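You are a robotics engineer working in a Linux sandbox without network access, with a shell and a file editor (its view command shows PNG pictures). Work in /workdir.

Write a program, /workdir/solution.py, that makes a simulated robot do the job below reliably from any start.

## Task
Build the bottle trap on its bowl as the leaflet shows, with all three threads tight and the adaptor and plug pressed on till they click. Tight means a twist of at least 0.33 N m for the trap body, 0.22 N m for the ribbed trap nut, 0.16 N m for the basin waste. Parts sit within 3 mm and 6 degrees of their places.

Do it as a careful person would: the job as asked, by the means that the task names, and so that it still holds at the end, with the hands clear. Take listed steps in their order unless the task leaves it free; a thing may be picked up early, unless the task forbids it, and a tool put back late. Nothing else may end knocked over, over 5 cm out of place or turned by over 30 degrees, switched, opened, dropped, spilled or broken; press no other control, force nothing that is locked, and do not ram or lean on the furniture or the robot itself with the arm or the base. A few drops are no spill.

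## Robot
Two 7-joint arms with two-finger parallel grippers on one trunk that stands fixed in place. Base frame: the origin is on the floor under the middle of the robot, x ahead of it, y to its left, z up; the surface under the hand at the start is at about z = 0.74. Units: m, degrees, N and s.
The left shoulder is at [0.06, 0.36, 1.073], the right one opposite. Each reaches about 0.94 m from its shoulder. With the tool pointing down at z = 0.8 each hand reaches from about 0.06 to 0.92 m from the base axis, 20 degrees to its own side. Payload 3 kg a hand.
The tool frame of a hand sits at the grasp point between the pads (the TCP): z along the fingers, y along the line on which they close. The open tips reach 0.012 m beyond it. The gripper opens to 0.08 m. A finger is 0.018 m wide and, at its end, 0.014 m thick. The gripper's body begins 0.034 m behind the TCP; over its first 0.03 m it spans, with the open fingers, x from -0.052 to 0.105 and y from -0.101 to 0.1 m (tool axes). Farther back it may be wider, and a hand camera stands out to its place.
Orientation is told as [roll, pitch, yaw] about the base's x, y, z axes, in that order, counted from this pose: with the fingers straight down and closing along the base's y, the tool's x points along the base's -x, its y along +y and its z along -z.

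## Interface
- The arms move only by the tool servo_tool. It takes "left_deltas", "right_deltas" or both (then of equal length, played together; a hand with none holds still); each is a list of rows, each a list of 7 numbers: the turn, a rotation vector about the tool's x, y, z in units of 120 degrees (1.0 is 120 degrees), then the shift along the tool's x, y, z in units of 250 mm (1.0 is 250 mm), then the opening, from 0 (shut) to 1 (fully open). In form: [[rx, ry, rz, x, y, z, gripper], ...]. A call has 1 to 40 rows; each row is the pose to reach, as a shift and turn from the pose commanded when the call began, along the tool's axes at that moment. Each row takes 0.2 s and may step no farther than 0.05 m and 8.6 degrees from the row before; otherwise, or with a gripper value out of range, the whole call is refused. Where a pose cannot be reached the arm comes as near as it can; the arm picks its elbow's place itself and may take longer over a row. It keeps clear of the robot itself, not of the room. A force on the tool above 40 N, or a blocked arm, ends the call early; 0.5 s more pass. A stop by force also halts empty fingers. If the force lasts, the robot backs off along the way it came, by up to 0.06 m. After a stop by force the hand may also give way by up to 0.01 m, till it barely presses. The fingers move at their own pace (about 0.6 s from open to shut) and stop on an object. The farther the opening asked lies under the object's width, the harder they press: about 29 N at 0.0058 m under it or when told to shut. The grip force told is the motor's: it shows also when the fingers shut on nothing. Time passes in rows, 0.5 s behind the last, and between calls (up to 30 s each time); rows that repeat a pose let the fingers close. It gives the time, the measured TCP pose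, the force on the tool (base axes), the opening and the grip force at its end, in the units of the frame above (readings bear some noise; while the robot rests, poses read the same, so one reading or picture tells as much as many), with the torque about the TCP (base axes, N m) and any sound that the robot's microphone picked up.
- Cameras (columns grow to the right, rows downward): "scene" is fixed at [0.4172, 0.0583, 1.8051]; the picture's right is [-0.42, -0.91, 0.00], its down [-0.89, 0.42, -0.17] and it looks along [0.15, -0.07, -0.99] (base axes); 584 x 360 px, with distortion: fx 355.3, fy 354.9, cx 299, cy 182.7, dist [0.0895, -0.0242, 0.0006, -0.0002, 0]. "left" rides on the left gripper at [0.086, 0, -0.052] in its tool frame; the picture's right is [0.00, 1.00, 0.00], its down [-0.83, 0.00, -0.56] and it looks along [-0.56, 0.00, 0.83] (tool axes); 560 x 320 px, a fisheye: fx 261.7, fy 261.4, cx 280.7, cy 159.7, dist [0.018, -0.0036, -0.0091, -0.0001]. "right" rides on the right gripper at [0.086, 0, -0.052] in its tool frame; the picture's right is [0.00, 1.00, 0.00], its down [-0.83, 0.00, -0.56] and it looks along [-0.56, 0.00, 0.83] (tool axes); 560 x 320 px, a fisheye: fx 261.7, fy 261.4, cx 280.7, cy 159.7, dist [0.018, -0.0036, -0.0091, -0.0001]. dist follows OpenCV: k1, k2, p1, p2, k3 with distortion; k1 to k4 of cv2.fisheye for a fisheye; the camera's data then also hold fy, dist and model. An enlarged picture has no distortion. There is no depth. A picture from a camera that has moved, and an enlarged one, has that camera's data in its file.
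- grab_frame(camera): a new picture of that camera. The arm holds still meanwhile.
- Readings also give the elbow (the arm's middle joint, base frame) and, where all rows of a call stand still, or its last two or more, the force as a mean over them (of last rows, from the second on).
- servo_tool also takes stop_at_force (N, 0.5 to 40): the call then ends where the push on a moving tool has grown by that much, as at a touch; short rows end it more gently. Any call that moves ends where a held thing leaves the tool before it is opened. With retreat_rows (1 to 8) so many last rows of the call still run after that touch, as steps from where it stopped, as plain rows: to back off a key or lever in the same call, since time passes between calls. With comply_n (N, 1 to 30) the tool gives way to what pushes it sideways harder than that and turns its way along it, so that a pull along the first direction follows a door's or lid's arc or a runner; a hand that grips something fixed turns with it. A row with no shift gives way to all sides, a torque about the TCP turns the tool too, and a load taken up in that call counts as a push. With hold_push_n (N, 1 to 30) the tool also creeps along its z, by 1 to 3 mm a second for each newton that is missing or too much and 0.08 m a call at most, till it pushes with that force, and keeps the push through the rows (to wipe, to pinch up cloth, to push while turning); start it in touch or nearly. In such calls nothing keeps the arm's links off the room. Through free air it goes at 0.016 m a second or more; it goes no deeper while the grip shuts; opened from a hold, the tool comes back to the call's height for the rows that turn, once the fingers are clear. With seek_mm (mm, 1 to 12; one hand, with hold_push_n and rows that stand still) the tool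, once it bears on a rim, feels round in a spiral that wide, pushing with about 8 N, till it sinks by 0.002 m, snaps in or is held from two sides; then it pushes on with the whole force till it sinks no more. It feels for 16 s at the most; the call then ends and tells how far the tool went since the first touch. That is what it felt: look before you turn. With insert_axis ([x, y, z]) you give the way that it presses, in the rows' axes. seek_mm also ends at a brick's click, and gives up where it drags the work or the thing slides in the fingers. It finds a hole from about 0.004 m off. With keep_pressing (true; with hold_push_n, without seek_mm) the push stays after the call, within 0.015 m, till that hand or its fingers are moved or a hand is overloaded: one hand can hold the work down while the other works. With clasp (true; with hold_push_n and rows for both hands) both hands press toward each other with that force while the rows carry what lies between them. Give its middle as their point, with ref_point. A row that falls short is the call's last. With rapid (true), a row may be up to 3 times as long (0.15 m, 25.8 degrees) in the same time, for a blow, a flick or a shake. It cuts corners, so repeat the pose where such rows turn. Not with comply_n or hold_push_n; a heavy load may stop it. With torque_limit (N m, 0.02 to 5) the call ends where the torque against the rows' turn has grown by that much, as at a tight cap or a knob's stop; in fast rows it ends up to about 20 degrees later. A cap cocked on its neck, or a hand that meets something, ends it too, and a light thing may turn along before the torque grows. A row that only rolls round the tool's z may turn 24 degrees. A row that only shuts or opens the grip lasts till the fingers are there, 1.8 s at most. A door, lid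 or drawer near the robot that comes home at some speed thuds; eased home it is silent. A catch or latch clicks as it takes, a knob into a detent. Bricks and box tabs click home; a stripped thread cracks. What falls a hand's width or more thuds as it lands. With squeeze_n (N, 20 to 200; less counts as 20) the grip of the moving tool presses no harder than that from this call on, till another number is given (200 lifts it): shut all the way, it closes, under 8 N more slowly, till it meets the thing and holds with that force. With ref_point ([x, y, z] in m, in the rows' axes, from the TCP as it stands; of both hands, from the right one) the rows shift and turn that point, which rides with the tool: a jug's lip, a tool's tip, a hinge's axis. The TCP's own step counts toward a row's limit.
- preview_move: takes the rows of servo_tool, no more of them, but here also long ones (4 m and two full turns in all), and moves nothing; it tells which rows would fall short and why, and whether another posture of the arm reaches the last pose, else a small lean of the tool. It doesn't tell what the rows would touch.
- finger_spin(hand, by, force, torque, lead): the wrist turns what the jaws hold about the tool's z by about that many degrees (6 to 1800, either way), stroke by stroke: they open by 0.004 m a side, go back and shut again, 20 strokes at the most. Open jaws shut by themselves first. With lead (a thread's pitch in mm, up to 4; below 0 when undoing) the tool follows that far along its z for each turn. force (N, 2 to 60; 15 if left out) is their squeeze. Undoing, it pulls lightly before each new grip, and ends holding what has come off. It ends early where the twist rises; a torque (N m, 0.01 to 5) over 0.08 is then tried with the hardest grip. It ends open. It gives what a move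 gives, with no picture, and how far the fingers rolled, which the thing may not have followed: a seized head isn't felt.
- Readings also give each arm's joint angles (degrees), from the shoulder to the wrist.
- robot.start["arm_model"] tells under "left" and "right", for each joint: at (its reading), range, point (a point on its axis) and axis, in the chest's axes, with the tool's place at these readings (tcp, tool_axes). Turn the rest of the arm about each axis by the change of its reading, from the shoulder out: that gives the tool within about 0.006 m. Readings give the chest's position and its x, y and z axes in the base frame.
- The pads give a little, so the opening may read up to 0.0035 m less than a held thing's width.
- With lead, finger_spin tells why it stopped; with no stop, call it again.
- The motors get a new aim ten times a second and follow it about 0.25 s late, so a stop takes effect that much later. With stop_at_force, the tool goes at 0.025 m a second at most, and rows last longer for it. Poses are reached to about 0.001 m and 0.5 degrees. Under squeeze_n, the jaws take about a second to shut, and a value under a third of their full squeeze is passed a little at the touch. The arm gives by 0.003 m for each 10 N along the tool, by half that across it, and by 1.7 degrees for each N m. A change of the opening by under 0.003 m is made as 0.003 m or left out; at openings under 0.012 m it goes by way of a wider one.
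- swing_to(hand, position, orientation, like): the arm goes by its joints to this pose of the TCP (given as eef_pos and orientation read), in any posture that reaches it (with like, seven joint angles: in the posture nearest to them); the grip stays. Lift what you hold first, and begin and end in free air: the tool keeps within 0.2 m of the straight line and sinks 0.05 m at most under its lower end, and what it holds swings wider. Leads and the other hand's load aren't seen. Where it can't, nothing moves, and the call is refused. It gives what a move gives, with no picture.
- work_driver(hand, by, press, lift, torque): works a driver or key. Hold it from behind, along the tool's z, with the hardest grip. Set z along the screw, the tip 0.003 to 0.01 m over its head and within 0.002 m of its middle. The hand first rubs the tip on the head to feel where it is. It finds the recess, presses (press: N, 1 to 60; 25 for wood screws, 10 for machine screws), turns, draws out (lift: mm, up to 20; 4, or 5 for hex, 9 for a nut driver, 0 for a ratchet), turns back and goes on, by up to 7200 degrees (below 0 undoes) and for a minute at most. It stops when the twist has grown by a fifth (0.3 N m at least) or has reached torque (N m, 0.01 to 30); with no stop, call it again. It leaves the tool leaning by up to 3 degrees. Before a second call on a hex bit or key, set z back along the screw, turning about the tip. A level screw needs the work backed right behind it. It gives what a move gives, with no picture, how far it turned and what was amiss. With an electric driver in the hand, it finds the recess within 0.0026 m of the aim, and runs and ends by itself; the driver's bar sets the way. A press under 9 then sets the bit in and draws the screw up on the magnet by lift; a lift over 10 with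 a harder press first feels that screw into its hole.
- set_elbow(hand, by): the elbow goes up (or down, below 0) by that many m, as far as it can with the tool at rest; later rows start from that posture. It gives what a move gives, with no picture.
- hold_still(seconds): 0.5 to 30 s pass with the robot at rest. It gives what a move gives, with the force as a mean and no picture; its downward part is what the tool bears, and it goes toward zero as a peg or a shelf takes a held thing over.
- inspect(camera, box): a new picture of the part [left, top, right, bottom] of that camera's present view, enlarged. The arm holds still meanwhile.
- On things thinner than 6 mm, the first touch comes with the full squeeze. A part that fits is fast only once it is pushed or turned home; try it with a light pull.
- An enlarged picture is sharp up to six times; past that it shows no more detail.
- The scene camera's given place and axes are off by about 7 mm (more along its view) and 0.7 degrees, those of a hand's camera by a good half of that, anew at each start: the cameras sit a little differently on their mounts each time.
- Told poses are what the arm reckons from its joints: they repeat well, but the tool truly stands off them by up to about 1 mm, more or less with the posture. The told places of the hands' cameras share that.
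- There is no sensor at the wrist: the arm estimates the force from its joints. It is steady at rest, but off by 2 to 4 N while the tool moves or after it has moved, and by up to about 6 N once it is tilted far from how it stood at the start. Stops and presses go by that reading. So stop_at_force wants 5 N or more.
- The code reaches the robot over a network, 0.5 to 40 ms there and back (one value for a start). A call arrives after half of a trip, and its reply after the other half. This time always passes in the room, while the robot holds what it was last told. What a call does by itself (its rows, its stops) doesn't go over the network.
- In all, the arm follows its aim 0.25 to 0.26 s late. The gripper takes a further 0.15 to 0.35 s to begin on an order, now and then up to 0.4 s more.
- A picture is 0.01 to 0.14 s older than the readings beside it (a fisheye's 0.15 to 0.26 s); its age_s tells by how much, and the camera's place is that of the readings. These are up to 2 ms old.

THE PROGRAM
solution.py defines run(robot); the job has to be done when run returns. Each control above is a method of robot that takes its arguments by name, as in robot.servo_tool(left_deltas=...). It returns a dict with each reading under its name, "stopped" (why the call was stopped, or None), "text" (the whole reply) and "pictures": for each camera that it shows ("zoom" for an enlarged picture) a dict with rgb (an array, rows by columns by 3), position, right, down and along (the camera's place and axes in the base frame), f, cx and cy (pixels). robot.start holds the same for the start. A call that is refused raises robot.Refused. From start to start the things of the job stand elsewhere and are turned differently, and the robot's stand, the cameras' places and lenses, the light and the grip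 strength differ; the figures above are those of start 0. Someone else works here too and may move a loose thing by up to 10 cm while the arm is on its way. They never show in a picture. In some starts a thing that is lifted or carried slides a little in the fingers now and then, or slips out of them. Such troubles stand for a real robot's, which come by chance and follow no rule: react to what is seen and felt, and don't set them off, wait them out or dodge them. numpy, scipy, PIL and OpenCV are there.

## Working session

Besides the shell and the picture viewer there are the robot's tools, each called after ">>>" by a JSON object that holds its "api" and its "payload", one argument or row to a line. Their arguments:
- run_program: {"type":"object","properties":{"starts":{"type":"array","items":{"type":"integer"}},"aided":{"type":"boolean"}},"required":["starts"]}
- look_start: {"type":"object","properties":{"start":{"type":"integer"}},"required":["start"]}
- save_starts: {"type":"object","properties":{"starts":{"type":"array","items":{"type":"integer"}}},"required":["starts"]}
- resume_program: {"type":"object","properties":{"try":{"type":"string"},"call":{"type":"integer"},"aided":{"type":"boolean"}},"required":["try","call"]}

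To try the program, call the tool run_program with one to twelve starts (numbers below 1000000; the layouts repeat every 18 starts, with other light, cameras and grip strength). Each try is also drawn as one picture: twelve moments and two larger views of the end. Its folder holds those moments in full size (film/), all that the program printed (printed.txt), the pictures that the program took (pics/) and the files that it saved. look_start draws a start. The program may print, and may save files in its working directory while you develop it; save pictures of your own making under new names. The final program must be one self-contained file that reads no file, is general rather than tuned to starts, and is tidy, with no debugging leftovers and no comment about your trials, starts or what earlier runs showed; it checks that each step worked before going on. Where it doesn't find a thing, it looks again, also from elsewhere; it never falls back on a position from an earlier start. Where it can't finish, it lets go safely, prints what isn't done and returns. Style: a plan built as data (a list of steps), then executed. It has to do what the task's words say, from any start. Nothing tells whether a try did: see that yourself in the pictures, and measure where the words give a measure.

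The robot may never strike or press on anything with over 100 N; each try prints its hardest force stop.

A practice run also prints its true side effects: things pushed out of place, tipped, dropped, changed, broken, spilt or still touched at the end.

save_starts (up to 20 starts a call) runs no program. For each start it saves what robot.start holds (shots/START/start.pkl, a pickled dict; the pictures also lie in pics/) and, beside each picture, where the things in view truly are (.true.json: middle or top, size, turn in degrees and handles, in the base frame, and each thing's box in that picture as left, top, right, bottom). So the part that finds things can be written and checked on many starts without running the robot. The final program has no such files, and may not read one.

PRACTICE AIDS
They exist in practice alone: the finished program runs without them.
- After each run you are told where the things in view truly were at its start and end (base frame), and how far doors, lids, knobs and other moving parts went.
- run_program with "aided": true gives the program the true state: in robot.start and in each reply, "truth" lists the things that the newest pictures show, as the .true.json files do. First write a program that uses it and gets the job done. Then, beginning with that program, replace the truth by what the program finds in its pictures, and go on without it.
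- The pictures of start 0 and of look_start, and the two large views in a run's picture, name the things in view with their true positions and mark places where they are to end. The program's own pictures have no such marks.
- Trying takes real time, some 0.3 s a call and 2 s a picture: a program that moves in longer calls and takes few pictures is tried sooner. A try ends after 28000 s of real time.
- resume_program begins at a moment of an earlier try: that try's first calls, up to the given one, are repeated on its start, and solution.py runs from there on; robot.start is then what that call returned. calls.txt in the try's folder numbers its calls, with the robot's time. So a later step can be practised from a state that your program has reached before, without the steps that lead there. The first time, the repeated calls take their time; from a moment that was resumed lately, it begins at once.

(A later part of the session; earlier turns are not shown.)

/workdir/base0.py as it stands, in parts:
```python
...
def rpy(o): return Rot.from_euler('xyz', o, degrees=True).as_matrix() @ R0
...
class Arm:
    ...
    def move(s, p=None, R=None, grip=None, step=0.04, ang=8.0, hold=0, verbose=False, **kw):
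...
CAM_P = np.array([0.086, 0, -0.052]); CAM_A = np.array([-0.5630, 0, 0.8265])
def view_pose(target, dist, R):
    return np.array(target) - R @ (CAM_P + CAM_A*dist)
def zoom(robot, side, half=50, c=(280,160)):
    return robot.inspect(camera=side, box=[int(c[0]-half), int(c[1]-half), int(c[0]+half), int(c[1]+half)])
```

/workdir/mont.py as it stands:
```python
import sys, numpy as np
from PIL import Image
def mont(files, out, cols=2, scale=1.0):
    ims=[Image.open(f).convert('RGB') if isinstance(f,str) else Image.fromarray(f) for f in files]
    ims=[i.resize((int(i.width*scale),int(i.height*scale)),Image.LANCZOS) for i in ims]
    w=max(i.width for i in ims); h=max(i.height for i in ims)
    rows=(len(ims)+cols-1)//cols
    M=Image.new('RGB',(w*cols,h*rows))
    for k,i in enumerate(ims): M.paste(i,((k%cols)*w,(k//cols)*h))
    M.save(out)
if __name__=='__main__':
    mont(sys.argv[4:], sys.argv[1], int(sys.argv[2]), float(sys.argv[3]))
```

View /workdir/view/a.png

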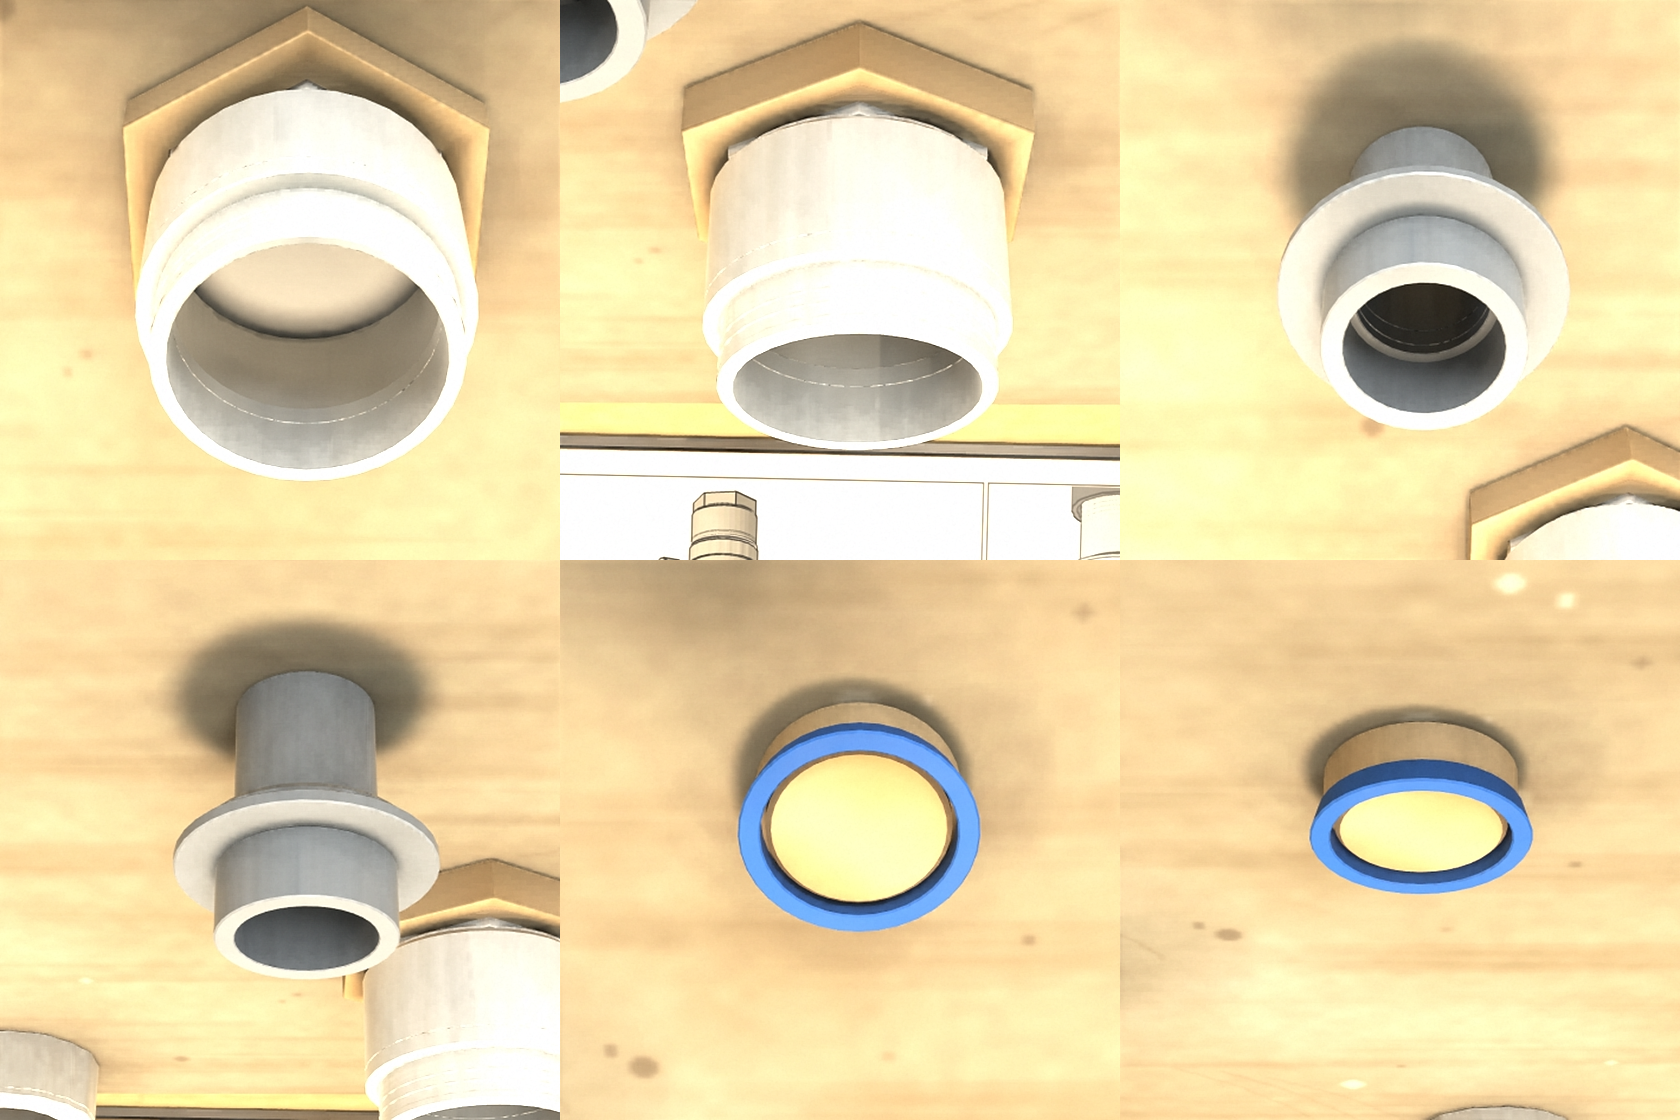

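View /workdir/view/b.png

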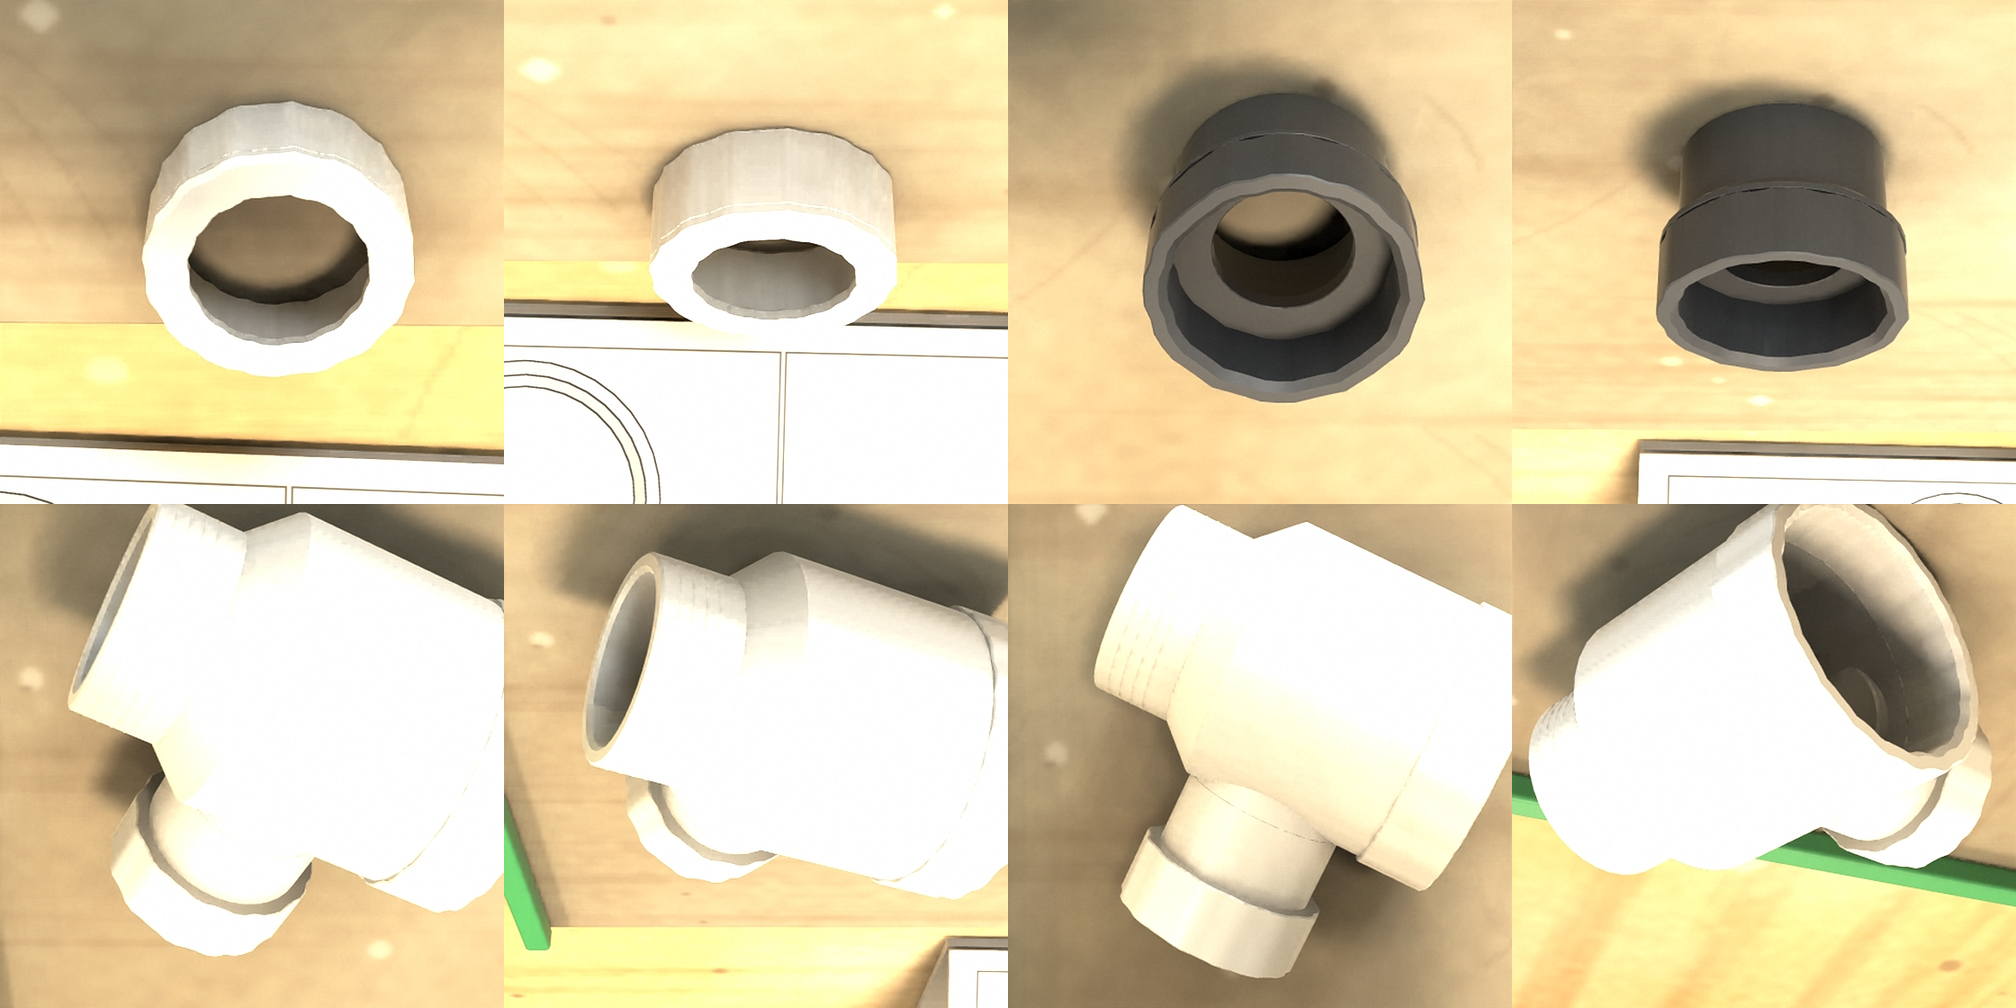

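View /workdir/view/c.png

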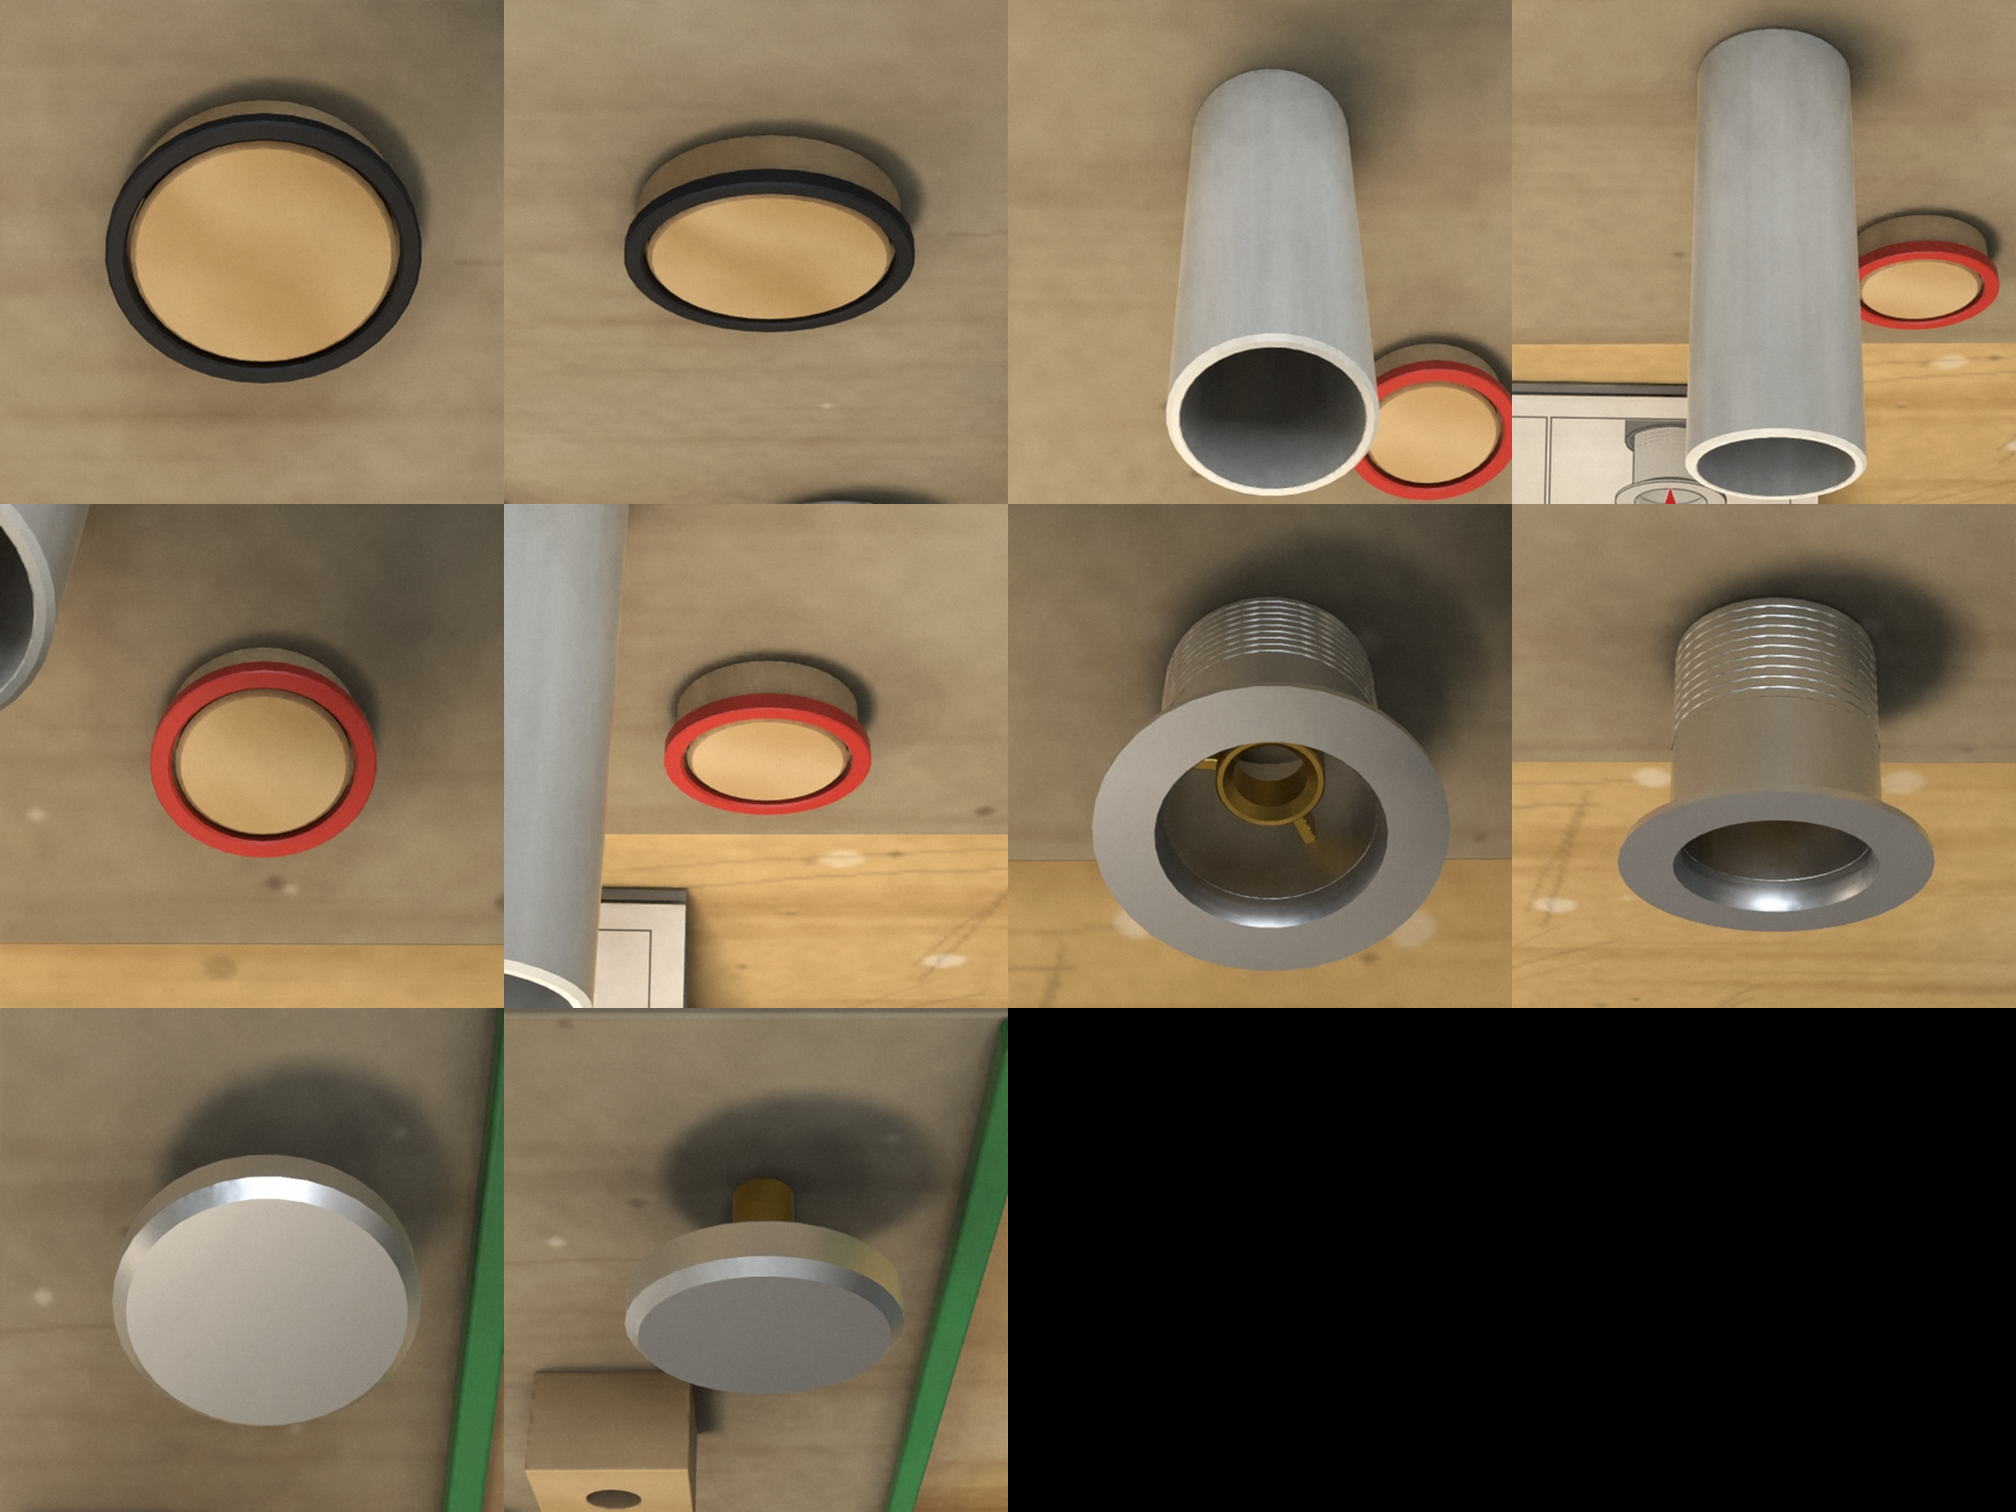

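```bash
cd /workdir; mkdir -p dev; cat > dev/geo0.py <<'EOF'
import numpy as np, cv2, pickle, sys
from scipy.ndimage import map_coordinates
from scipy.spatial.transform import Rotation as Rot
from scipy.optimize import least_squares
sys.path.insert(0,'/workdir')
from mont import mont
class Lathe:
    def __init__(s, prof, origin=(0,0,0), R=np.eye(3)):
        s.prof=np.array(prof,float)/1000; s.o=np.array(origin,float)/1000; s.R=R
        s.res=1e-4
        g=np.zeros((1000,400),np.uint8)
        cv2.fillPoly(g,[np.round((s.prof/s.res+[0,20])*16).astype(np.int32)],1,shift=4)
        g=np.hstack([g[:,::-1],g]); s.grid=(cv2.distanceTransform(g,cv2.DIST_L2,3)[:,400:]>2.5)
    def inside(s,P):
        Q=(P-s.o)@s.R
        r=np.minimum((np.hypot(Q[...,0],Q[...,1])/s.res).astype(int),399); z=np.clip((Q[...,2]/s.res+20).astype(int),0,999)
        return s.grid[z,r]
    def edges(s,eye,n=72):
        e=(eye-s.o)@s.R; P=[];T=[];I=[]
        a=np.arange(n)*2*np.pi/n
        for k,(r,z) in enumerate(s.prof):
            if r>0:
                P.append(np.c_[r*np.cos(a),r*np.sin(a),np.full(n,z)]);T.append(np.c_[-np.sin(a),np.cos(a),0*a]); I+= [(k,k,0,x) for x in a]
            k2=(k+1)%len(s.prof); r2,z2=s.prof[k2]
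            if z2-z>0.002 and r>0:
                c=(r+(e[2]-z)*(r2-r)/(z2-z))/np.hypot(e[0],e[1])
                if abs(c)<1:
                    for sg in (-1,1):
                        b=np.arctan2(e[1],e[0])+sg*np.arccos(c); m=int((z2-z)/0.002); t=(np.arange(m)+.5)/m
                        A=np.array([r*np.cos(b),r*np.sin(b),z]);B=np.array([r2*np.cos(b),r2*np.sin(b),z2])
                        P.append(A+t[:,None]*(B-A));T.append(np.tile((B-A)/np.linalg.norm(B-A),(m,1))); I+=[(k,k2,x,b) for x in t]
        return np.vstack(P)@s.R.T+s.o,np.vstack(T)@s.R.T,np.array(I)
def visible(solids,eye):
    out=[]
    for j,so in enumerate(solids):
        P,T,I=so.edges(eye); d=eye-P; d/=np.linalg.norm(d,axis=1)[:,None]
        Q=P[:,None]+d[:,None]*np.arange(0,0.1,0.0005)[None,:,None]
        hid=np.zeros(len(P),bool)
        for o in solids: hid|=o.inside(Q).any(1)
        out.append((P[~hid],T[~hid],np.c_[I[~hid],np.full((~hid).sum(),j)]))
    return [np.vstack(x) for x in zip(*out)]
def proj(pic,P,dx=np.zeros(6)):
    R=np.c_[pic['right'],pic['down'],pic['along']]
    pos=pic['position']+R@dx[:3]; R=R@Rot.from_rotvec(dx[3:]).as_matrix()
    Q=(P-pos)@R
    return Q[:,:2]/Q[:,2:]*pic['f']+[pic['cx'],pic['cy']]
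def eye(pic,dx): return pic['position']+np.c_[pic['right'],pic['down'],pic['along']]@dx[:3]
def match(pic,uv,nr,span):
    img=cv2.GaussianBlur(pic['rgb'].astype(np.float32),(0,0),1.0)
    t=np.arange(-span-1,span+1.01,0.5)
    X=uv[:,None]+nr[:,None]*t[None,:,None]
    v=cv2.remap(img,X[...,0].astype(np.float32),X[...,1].astype(np.float32),cv2.INTER_LINEAR,borderMode=cv2.BORDER_REPLICATE)
    g=np.linalg.norm(v[:,2:]-v[:,:-2],axis=2); t=t[1:-1]
    pk=(g[:,1:-1]>=g[:,:-2])&(g[:,1:-1]>=g[:,2:])
    sc=np.minimum(g[:,1:-1],25)*pk*np.exp(-0.5*(t[1:-1]/span*1.5)**2)
    k=sc.argmax(1)+1; i=np.arange(len(k))
    a,b,c=g[i,k-1],g[i,k],g[i,k+1]
    off=t[k]+0.25*(a-c)/np.minimum(a-2*b+c,-1e-6)
    return off, np.clip((b-3)/12,0,1)*(sc.max(1)>0)
def draw(pic,uv,s=1.5):
    im=cv2.resize(pic['rgb'],None,fx=s,fy=s,interpolation=cv2.INTER_CUBIC)
    for u in uv: cv2.circle(im,tuple(np.round(((u+.5)*s-.5)*8).astype(int)),9,(255,0,255),-1,cv2.LINE_AA,3)
    return im
PROF=dict(
 bowl=[(0,14),(26.5,14),(26.5,38),(24,38),(24,52),(21.6,52),(21.6,16),(0,16)],
 dip=[(11,0),(13.5,0),(13.5,33),(23,33),(23,35.5),(15.5,35.5),(15.5,48),(12.5,48),(12.5,35),(11,35)],
 cone=[(16,0),(18,0),(19.5,5),(16,5)],
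 slip=[(16,0),(19.5,0),(19.5,4),(16,4)],
 seal=[(24,0),(27.5,0),(27.5,4),(24,4)],
 nut=[(20,0),(24,0),(24,20),(16,20),(16,17),(20,17)],
 adaptor=[(14,0),(21,0),(21,20),(24,20),(24,36),(20.5,36),(20.5,20),(14,20)],
 pipe=[(13,0),(15,0),(15,88),(13,88)],
 waste=[(17,0),(20,0),(20,46),(28.5,46),(28.5,48),(18.5,48),(17,44)],
 plug=[(0,0),(6,0),(6,24),(26,24),(26,31),(23.5,34),(0,34)])
FOOT=dict(bowl=[.683,0,.752],dip=[.592,-.042,.752],cone=[.573,-.15,.761],nut=[.769,-.125,.752],adaptor=[.654,-.247,.752],seal=[.573,.25,.761],pipe=[.672,.113,.752],slip=[.743,.15,.761],waste=[.753,.272,.752],plug=[.551,.383,.752])
if __name__=='__main__':
    pics=[p for p in pickle.load(open('/workdir/runs/004_start0/pics.pkl','rb')) if p[0]!='body']
    cal={'left':np.zeros(6),'right':np.zeros(6)}; prof={k:np.array(v,float) for k,v in PROF.items()}; foot={k:np.array(v) for k,v in FOOT.items()}
    # coarse: image shift search -> camera
    for side in cal:
        obs=[]
        for n,sd,pic,_,_ in pics:
            if sd!=side: continue
            P,T,I=visible([Lathe(prof[n])],eye(pic,cal[side])-foot[n]); P=P+foot[n]
            uv=proj(pic,P); t=proj(pic,P+T*1e-4)-uv; t/=np.linalg.norm(t,axis=1)[:,None]; nr=t[:,::-1]*[1,-1]
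            img=cv2.GaussianBlur(pic['rgb'].astype(np.float32),(0,0),2.5); gx=cv2.Sobel(img,-1,1,0)/8; gy=cv2.Sobel(img,-1,0,1)/8
            best=(0,)
            for du in range(-46,47,2):
                for dv in range(-46,47,2):
                    q=np.clip(np.round(uv+[du,dv]).astype(int),0,559)
                    g=np.linalg.norm(gx[q[:,1],q[:,0]]*nr[:,:1]+gy[q[:,1],q[:,0]]*nr[:,1:],axis=1); s=np.minimum(g,12).mean()
                    if s>best[0]: best=(s,du,dv)
            print(n,best); obs.append((pic,P.mean(0)[None],proj(pic,P.mean(0)[None])+best[1:]))
        cal[side]=least_squares(lambda x: np.r_[np.concatenate([(proj(a,b,x)-c).ravel() for a,b,c in obs])/3,x/([.004]*3+[.007]*3)],np.zeros(6),loss='soft_l1').x
    for span in (9,7,5,4,3,3):
        obs=[]
        for n,sd,pic,_,_ in pics:
            P,T,I=visible([Lathe(prof[n])],eye(pic,cal[sd])-foot[n]); P=P+foot[n]
            uv=proj(pic,P,cal[sd]); t=proj(pic,P+T*1e-4,cal[sd])-uv; t/=np.linalg.norm(t,axis=1)[:,None]; nr=t[:,::-1]*[1,-1]
            off,w=match(pic,uv,nr,span); obs.append((n,sd,pic,I,uv+nr*off[:,None],nr,w))
        names=list(prof); 
        def unpack(x):
            c={'left':x[:6]/1000,'right':x[6:12]/1000}; k=12; pr={};ft={}
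            for n in names:
                m=prof[n].size; pr[n]=x[k:k+m].reshape(-1,2); k+=m; ft[n]=x[k:k+3]/1000; k+=3
            return c,pr,ft,x[k:].reshape(-1,3)/1000
        x0=np.concatenate([cal['left']*1000,cal['right']*1000]+[np.r_[prof[n].ravel(),foot[n]*1000] for n in names]+[np.zeros(3*len(obs))])
        def res(x):
            c,pr,ft,sh=unpack(x); out=[]
            for j,(n,sd,pic,I,q,nr,w) in enumerate(obs):
                rz=(pr[n][I[:,0].astype(int)]*(1-I[:,2:3])+pr[n][I[:,1].astype(int)]*I[:,2:3])/1000
                P=np.c_[rz[:,0]*np.cos(I[:,3]),rz[:,0]*np.sin(I[:,3]),rz[:,1]]+ft[n]+sh[j]
                out.append(((proj(pic,P,c[sd])-q)*nr).sum(1)*w)
            for n in names:
                p0=np.array(PROF[n],float); out.append((pr[n]-p0).ravel()*0.3); out.append((ft[n]-FOOT[n])*1000*[2,2,10])
                for k in range(len(p0)):
                    for a in (0,1):
                        if p0[k,a]==p0[k-1,a]: out.append([(pr[n][k,a]-pr[n][k-1,a])*5])
            out.append(sh.ravel()*1000*4)
            return np.concatenate(out)
        x=least_squares(res,x0,loss='soft_l1',f_scale=0.7,max_nfev=12).x
        cal,prof,foot,sh=unpack(x)
    print(cal); print(np.round(sh*1000,1).T)
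    for n in names: print(n,np.round(foot[n],4),[tuple(v) for v in np.round(prof[n],1).tolist()])
    pickle.dump((cal,prof,foot),open('/workdir/dev/geo0.pkl','wb'))
    ims=[]
    for j,(n,sd,pic,_,_) in enumerate(pics):
        P,T,I=visible([Lathe(prof[n])],eye(pic,cal[sd])-foot[n]); ims.append(draw(pic,proj(pic,P+foot[n]+sh[j],cal[sd]),1)[30:530,60:500])
    mont(ims[:10],'/workdir/view/a.png',5,.9); mont(ims[10:],'/workdir/view/b.png',5,.9)
EOF
time python3 dev/geo0.py
```

```text
seal (np.float64(5.874342467538695), 6, 16)
seal (np.float64(6.398111272786731), 2, -4)
pipe (np.float64(5.623623735446373), 14, 0)
pipe (np.float64(6.833810318360108), 14, 16)
slip (np.float64(6.865518284389925), 2, 14)
slip (np.float64(8.031896277809727), 12, -2)
waste (np.float64(4.293796215548281), -2, 4)
waste (np.float64(4.4498511805192456), 0, 14)
plug (np.float64(4.582463444754943), 2, 14)
plug (np.float64(4.068200014046282), 2, 4)
bowl (np.float64(7.240021876661884), 18, -18)
bowl (np.float64(6.325967564281995), 16, -20)
dip (np.float64(7.315847244555648), 18, -20)
dip (np.float64(7.504963765715163), 16, -16)
cone (np.float64(10.267208302990065), 16, -16)
cone (np.float64(10.223855299366354), 16, -16)
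nut (np.float64(8.588316175801923), 20, -16)
nut (np.float64(7.892532691351989), 16, -18)
adaptor (np.float64(5.7816891988194445), 16, -14)
adaptor (np.float64(7.452805761879953), 16, -22)
{'left': array([-0.00125197,  0.00083795,  0.01459059,  0.01012652,  0.00099511,
        0.00030211]), 'right': array([-2.68582528e-03,  3.14222380e-03,  9.08598871e-03,  3.72668523e-03,
       -3.35961508e-05, -3.53494503e-03])}
[[ 0.  -0.   0.2 -0.2  0.  -0.1  0.1 -0.  -0.   0.1 -0.   0.1  0.  -0.1
   0.1 -0.  -0.   0.   0.1 -0.1]
 [ 0.  -0.1  0.  -0.  -0.   0.   0.1 -0.1  0.2 -0.1 -0.1  0.1 -0.1  0.1
  -0.1  0.1 -0.3  0.3  0.1 -0.1]
 [ 0.1 -0.1  0.  -0.1 -0.2  0.2  0.2 -0.2  0.3 -0.2  0.6 -0.4 -0.1  0.1
   0.1 -0.1  0.  -0.1 -0.1  0. ]]
bowl [ 6.831e-01 -1.000e-04  7.520e-01] [(0.0, 13.1), (26.3, 13.1), (26.4, 38.7), (23.2, 38.7), (23.4, 50.0), (20.8, 50.2), (20.9, 14.0), (0.0, 14.1)]
dip [ 0.5921 -0.0419  0.752 ] [(10.6, -0.2), (12.7, -0.2), (12.7, 33.3), (22.8, 33.0), (22.8, 33.0), (15.8, 33.2), (15.6, 46.3), (12.1, 46.3), (12.1, 33.6), (10.6, 33.2)]
cone [ 0.5729 -0.1501  0.761 ] [(15.1, 1.7), (18.4, -0.2), (19.5, 4.2), (15.9, 4.2)]
slip [0.7433 0.1499 0.761 ] [(15.0, 1.8), (19.8, 2.4), (19.8, 2.4), (14.9, 2.7)]
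seal [0.5732 0.2501 0.761 ] [(22.4, 1.7), (27.7, 1.6), (25.7, 4.1), (22.4, 1.7)]
nut [ 0.7694 -0.125   0.752 ] [(20.1, 0.3), (23.8, -0.0), (23.8, 17.8), (15.8, 18.6), (15.9, 16.5), (20.1, 16.5)]
adaptor [ 0.6541 -0.2469  0.752 ] [(12.2, -0.6), (20.3, -0.5), (20.4, 21.2), (23.8, 21.3), (23.7, 34.5), (19.6, 33.4), (19.7, 21.0), (12.8, 20.8)]
pipe [0.6719 0.113  0.752 ] [(13.8, 0.8), (15.9, 0.8), (13.8, 86.6), (13.8, 86.6)]
waste [0.753 0.272 0.752] [(17.2, 0.6), (19.8, 0.7), (19.8, 44.7), (27.3, 44.7), (28.6, 47.2), (18.7, 47.3), (17.6, 40.9)]
plug [0.551 0.383 0.752] [(-0.0, 0.6), (6.0, 0.6), (6.0, 23.1), (25.6, 23.1), (25.7, 30.1), (23.2, 32.7), (-0.0, 32.7)]
real	0m31.329s
user	0m42.546s
sys	0m0.386s
```

View /workdir/view/a.png

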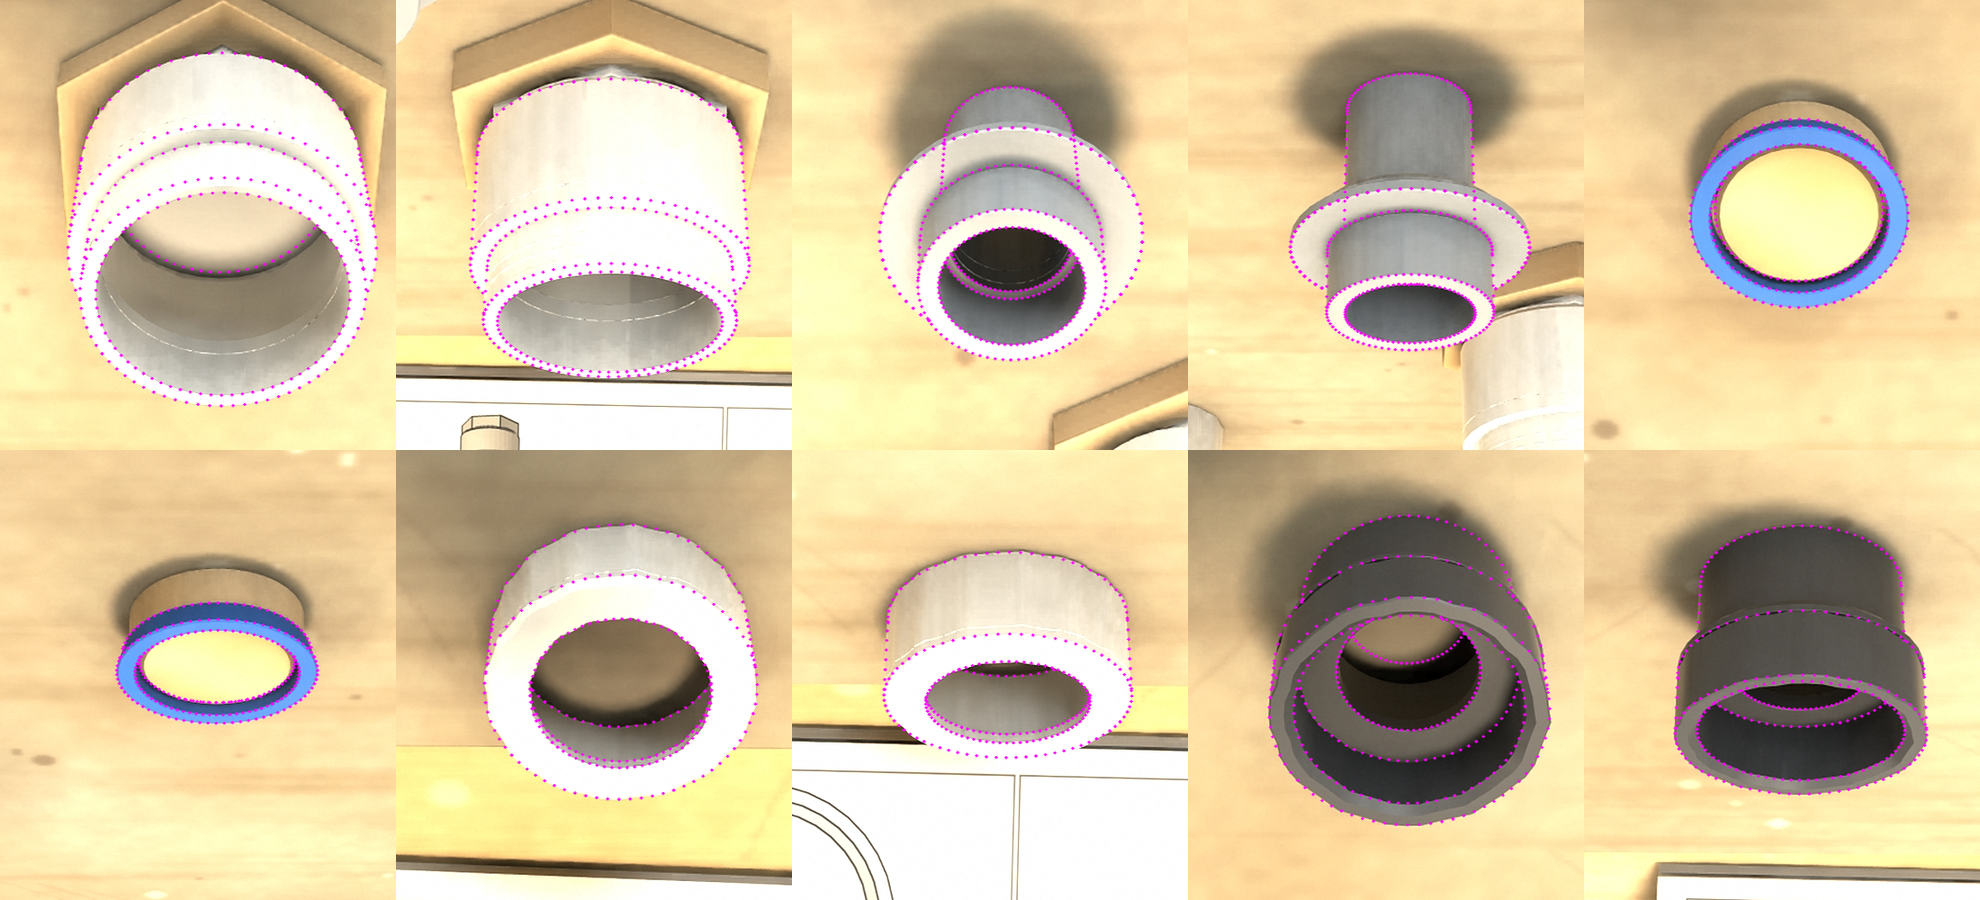

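View /workdir/view/b.png

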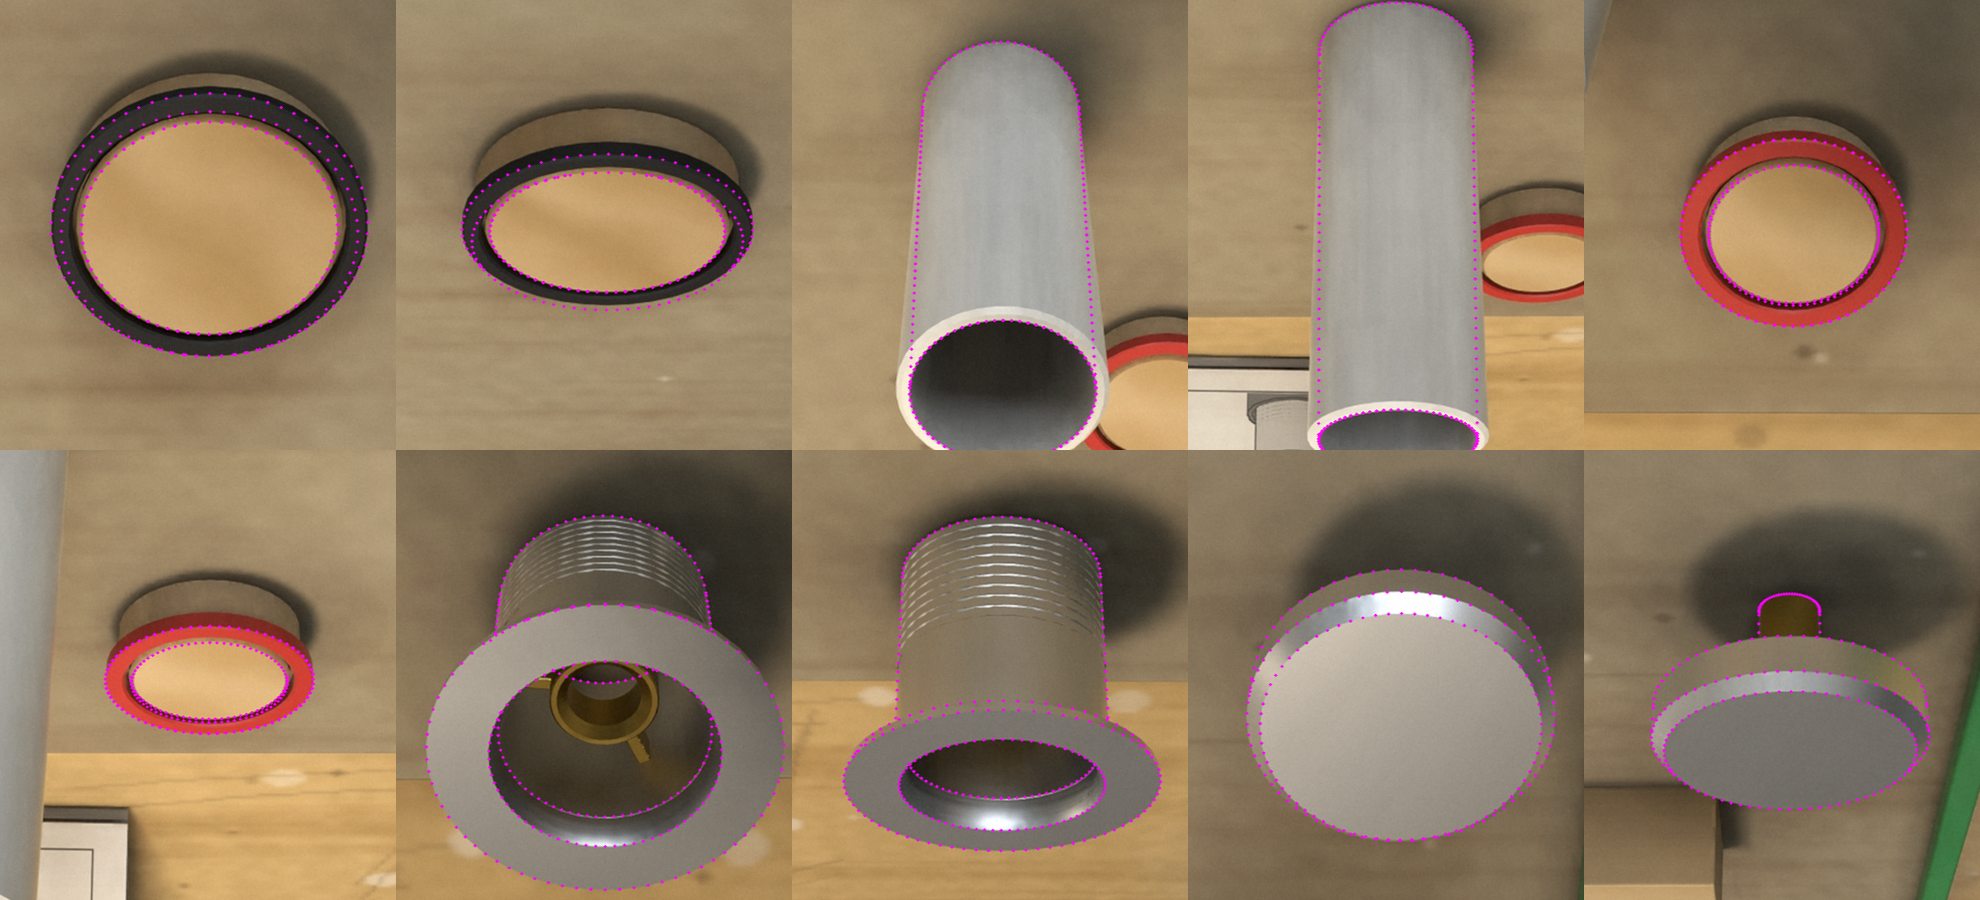

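```bash
cd /workdir; cat base0.py - > solution.py <<'EOF'
def run(robot):
    R = Arm(robot, 'right'); L = Arm(robot, 'left')
    pics = []
    def shoot(A, name, c, yaw, pitch, dist, off=(0,0,0), rad=0.04):
        Rr = Rot.from_euler('z', yaw, degrees=True).as_matrix() @ rpy([0, pitch, 0])
        p = view_pose(np.array(c)+off, dist, Rr)
        A.move(p, Rr, hold=3)
        Q = A.R.T @ (np.array(c) - A.p) - CAM_P
        X = np.array([Q[1], Q @ [-0.8265,0,-0.563], Q @ CAM_A]); th = np.arctan2(np.hypot(X[0],X[1]), X[2])
        uv = X[:2]/max(1e-9,np.hypot(X[0],X[1]))*th*261.7 + [280.7,159.7]
        z = zoom(robot, A.side, max(47, 261.7*rad/np.linalg.norm(Q)), uv)
        pics.append((name, A.side, z['pictures']['zoom'], A.p.copy(), A.R.copy()))
    for A,n,c,sg in ((R,'cone',[0.573,-0.15,0.763],1),(L,'seal',[0.573,0.25,0.763],-1)):
        for yaw,pitch,dist,off in [(0,0,.4,(0,0,0)),(0,0,.3,(0,0,0)),(0,0,.19,(0,0,0)),(0,25,.2,(0,0,0)),(0,25,.35,(0,0,0)),(60*sg,0,.24,(0,0,0)),(-60*sg,0,.24,(0,0,0)),(130*sg,0,.24,(0,0,0)),(0,0,.24,(0,.1,0)),(0,0,.24,(0,-.1,0)),(0,0,.24,(.08,0,0)),(0,0,.24,(-.05,0,0))]:
            shoot(A,n,c,yaw,pitch,dist,off)
        if A is R:
            for yaw,pitch in [(0,34),(0,-10),(-70,-10),(70,-15),(110,0)]:
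                shoot(R,'body',[0.637,-0.354,0.778],yaw,pitch,.3,rad=.065)
            for n2,c2 in [('bowl',[0.683,0,0.778]),('dip',[0.592,-0.042,0.776]),('nut',[0.769,-0.125,0.762]),('adaptor',[0.654,-0.247,0.77])]:
                shoot(R,n2,c2,0,28,.26); shoot(R,n2,c2,60,-10,.28)
            R.move([0.45,-0.4,1.05], rpy([0,0,0]))
    for n2,c2 in [('pipe',[0.672,0.113,0.796]),('slip',[0.743,0.15,0.763]),('waste',[0.753,0.272,0.776]),('plug',[0.551,0.383,0.769])]:
        shoot(L,n2,c2,0,20,.28,rad=.05); shoot(L,n2,c2,-60,-10,.28,rad=.055)
    pickle.dump(pics, open('pics.pkl','wb'))
EOF
```

```text
(no output)
```

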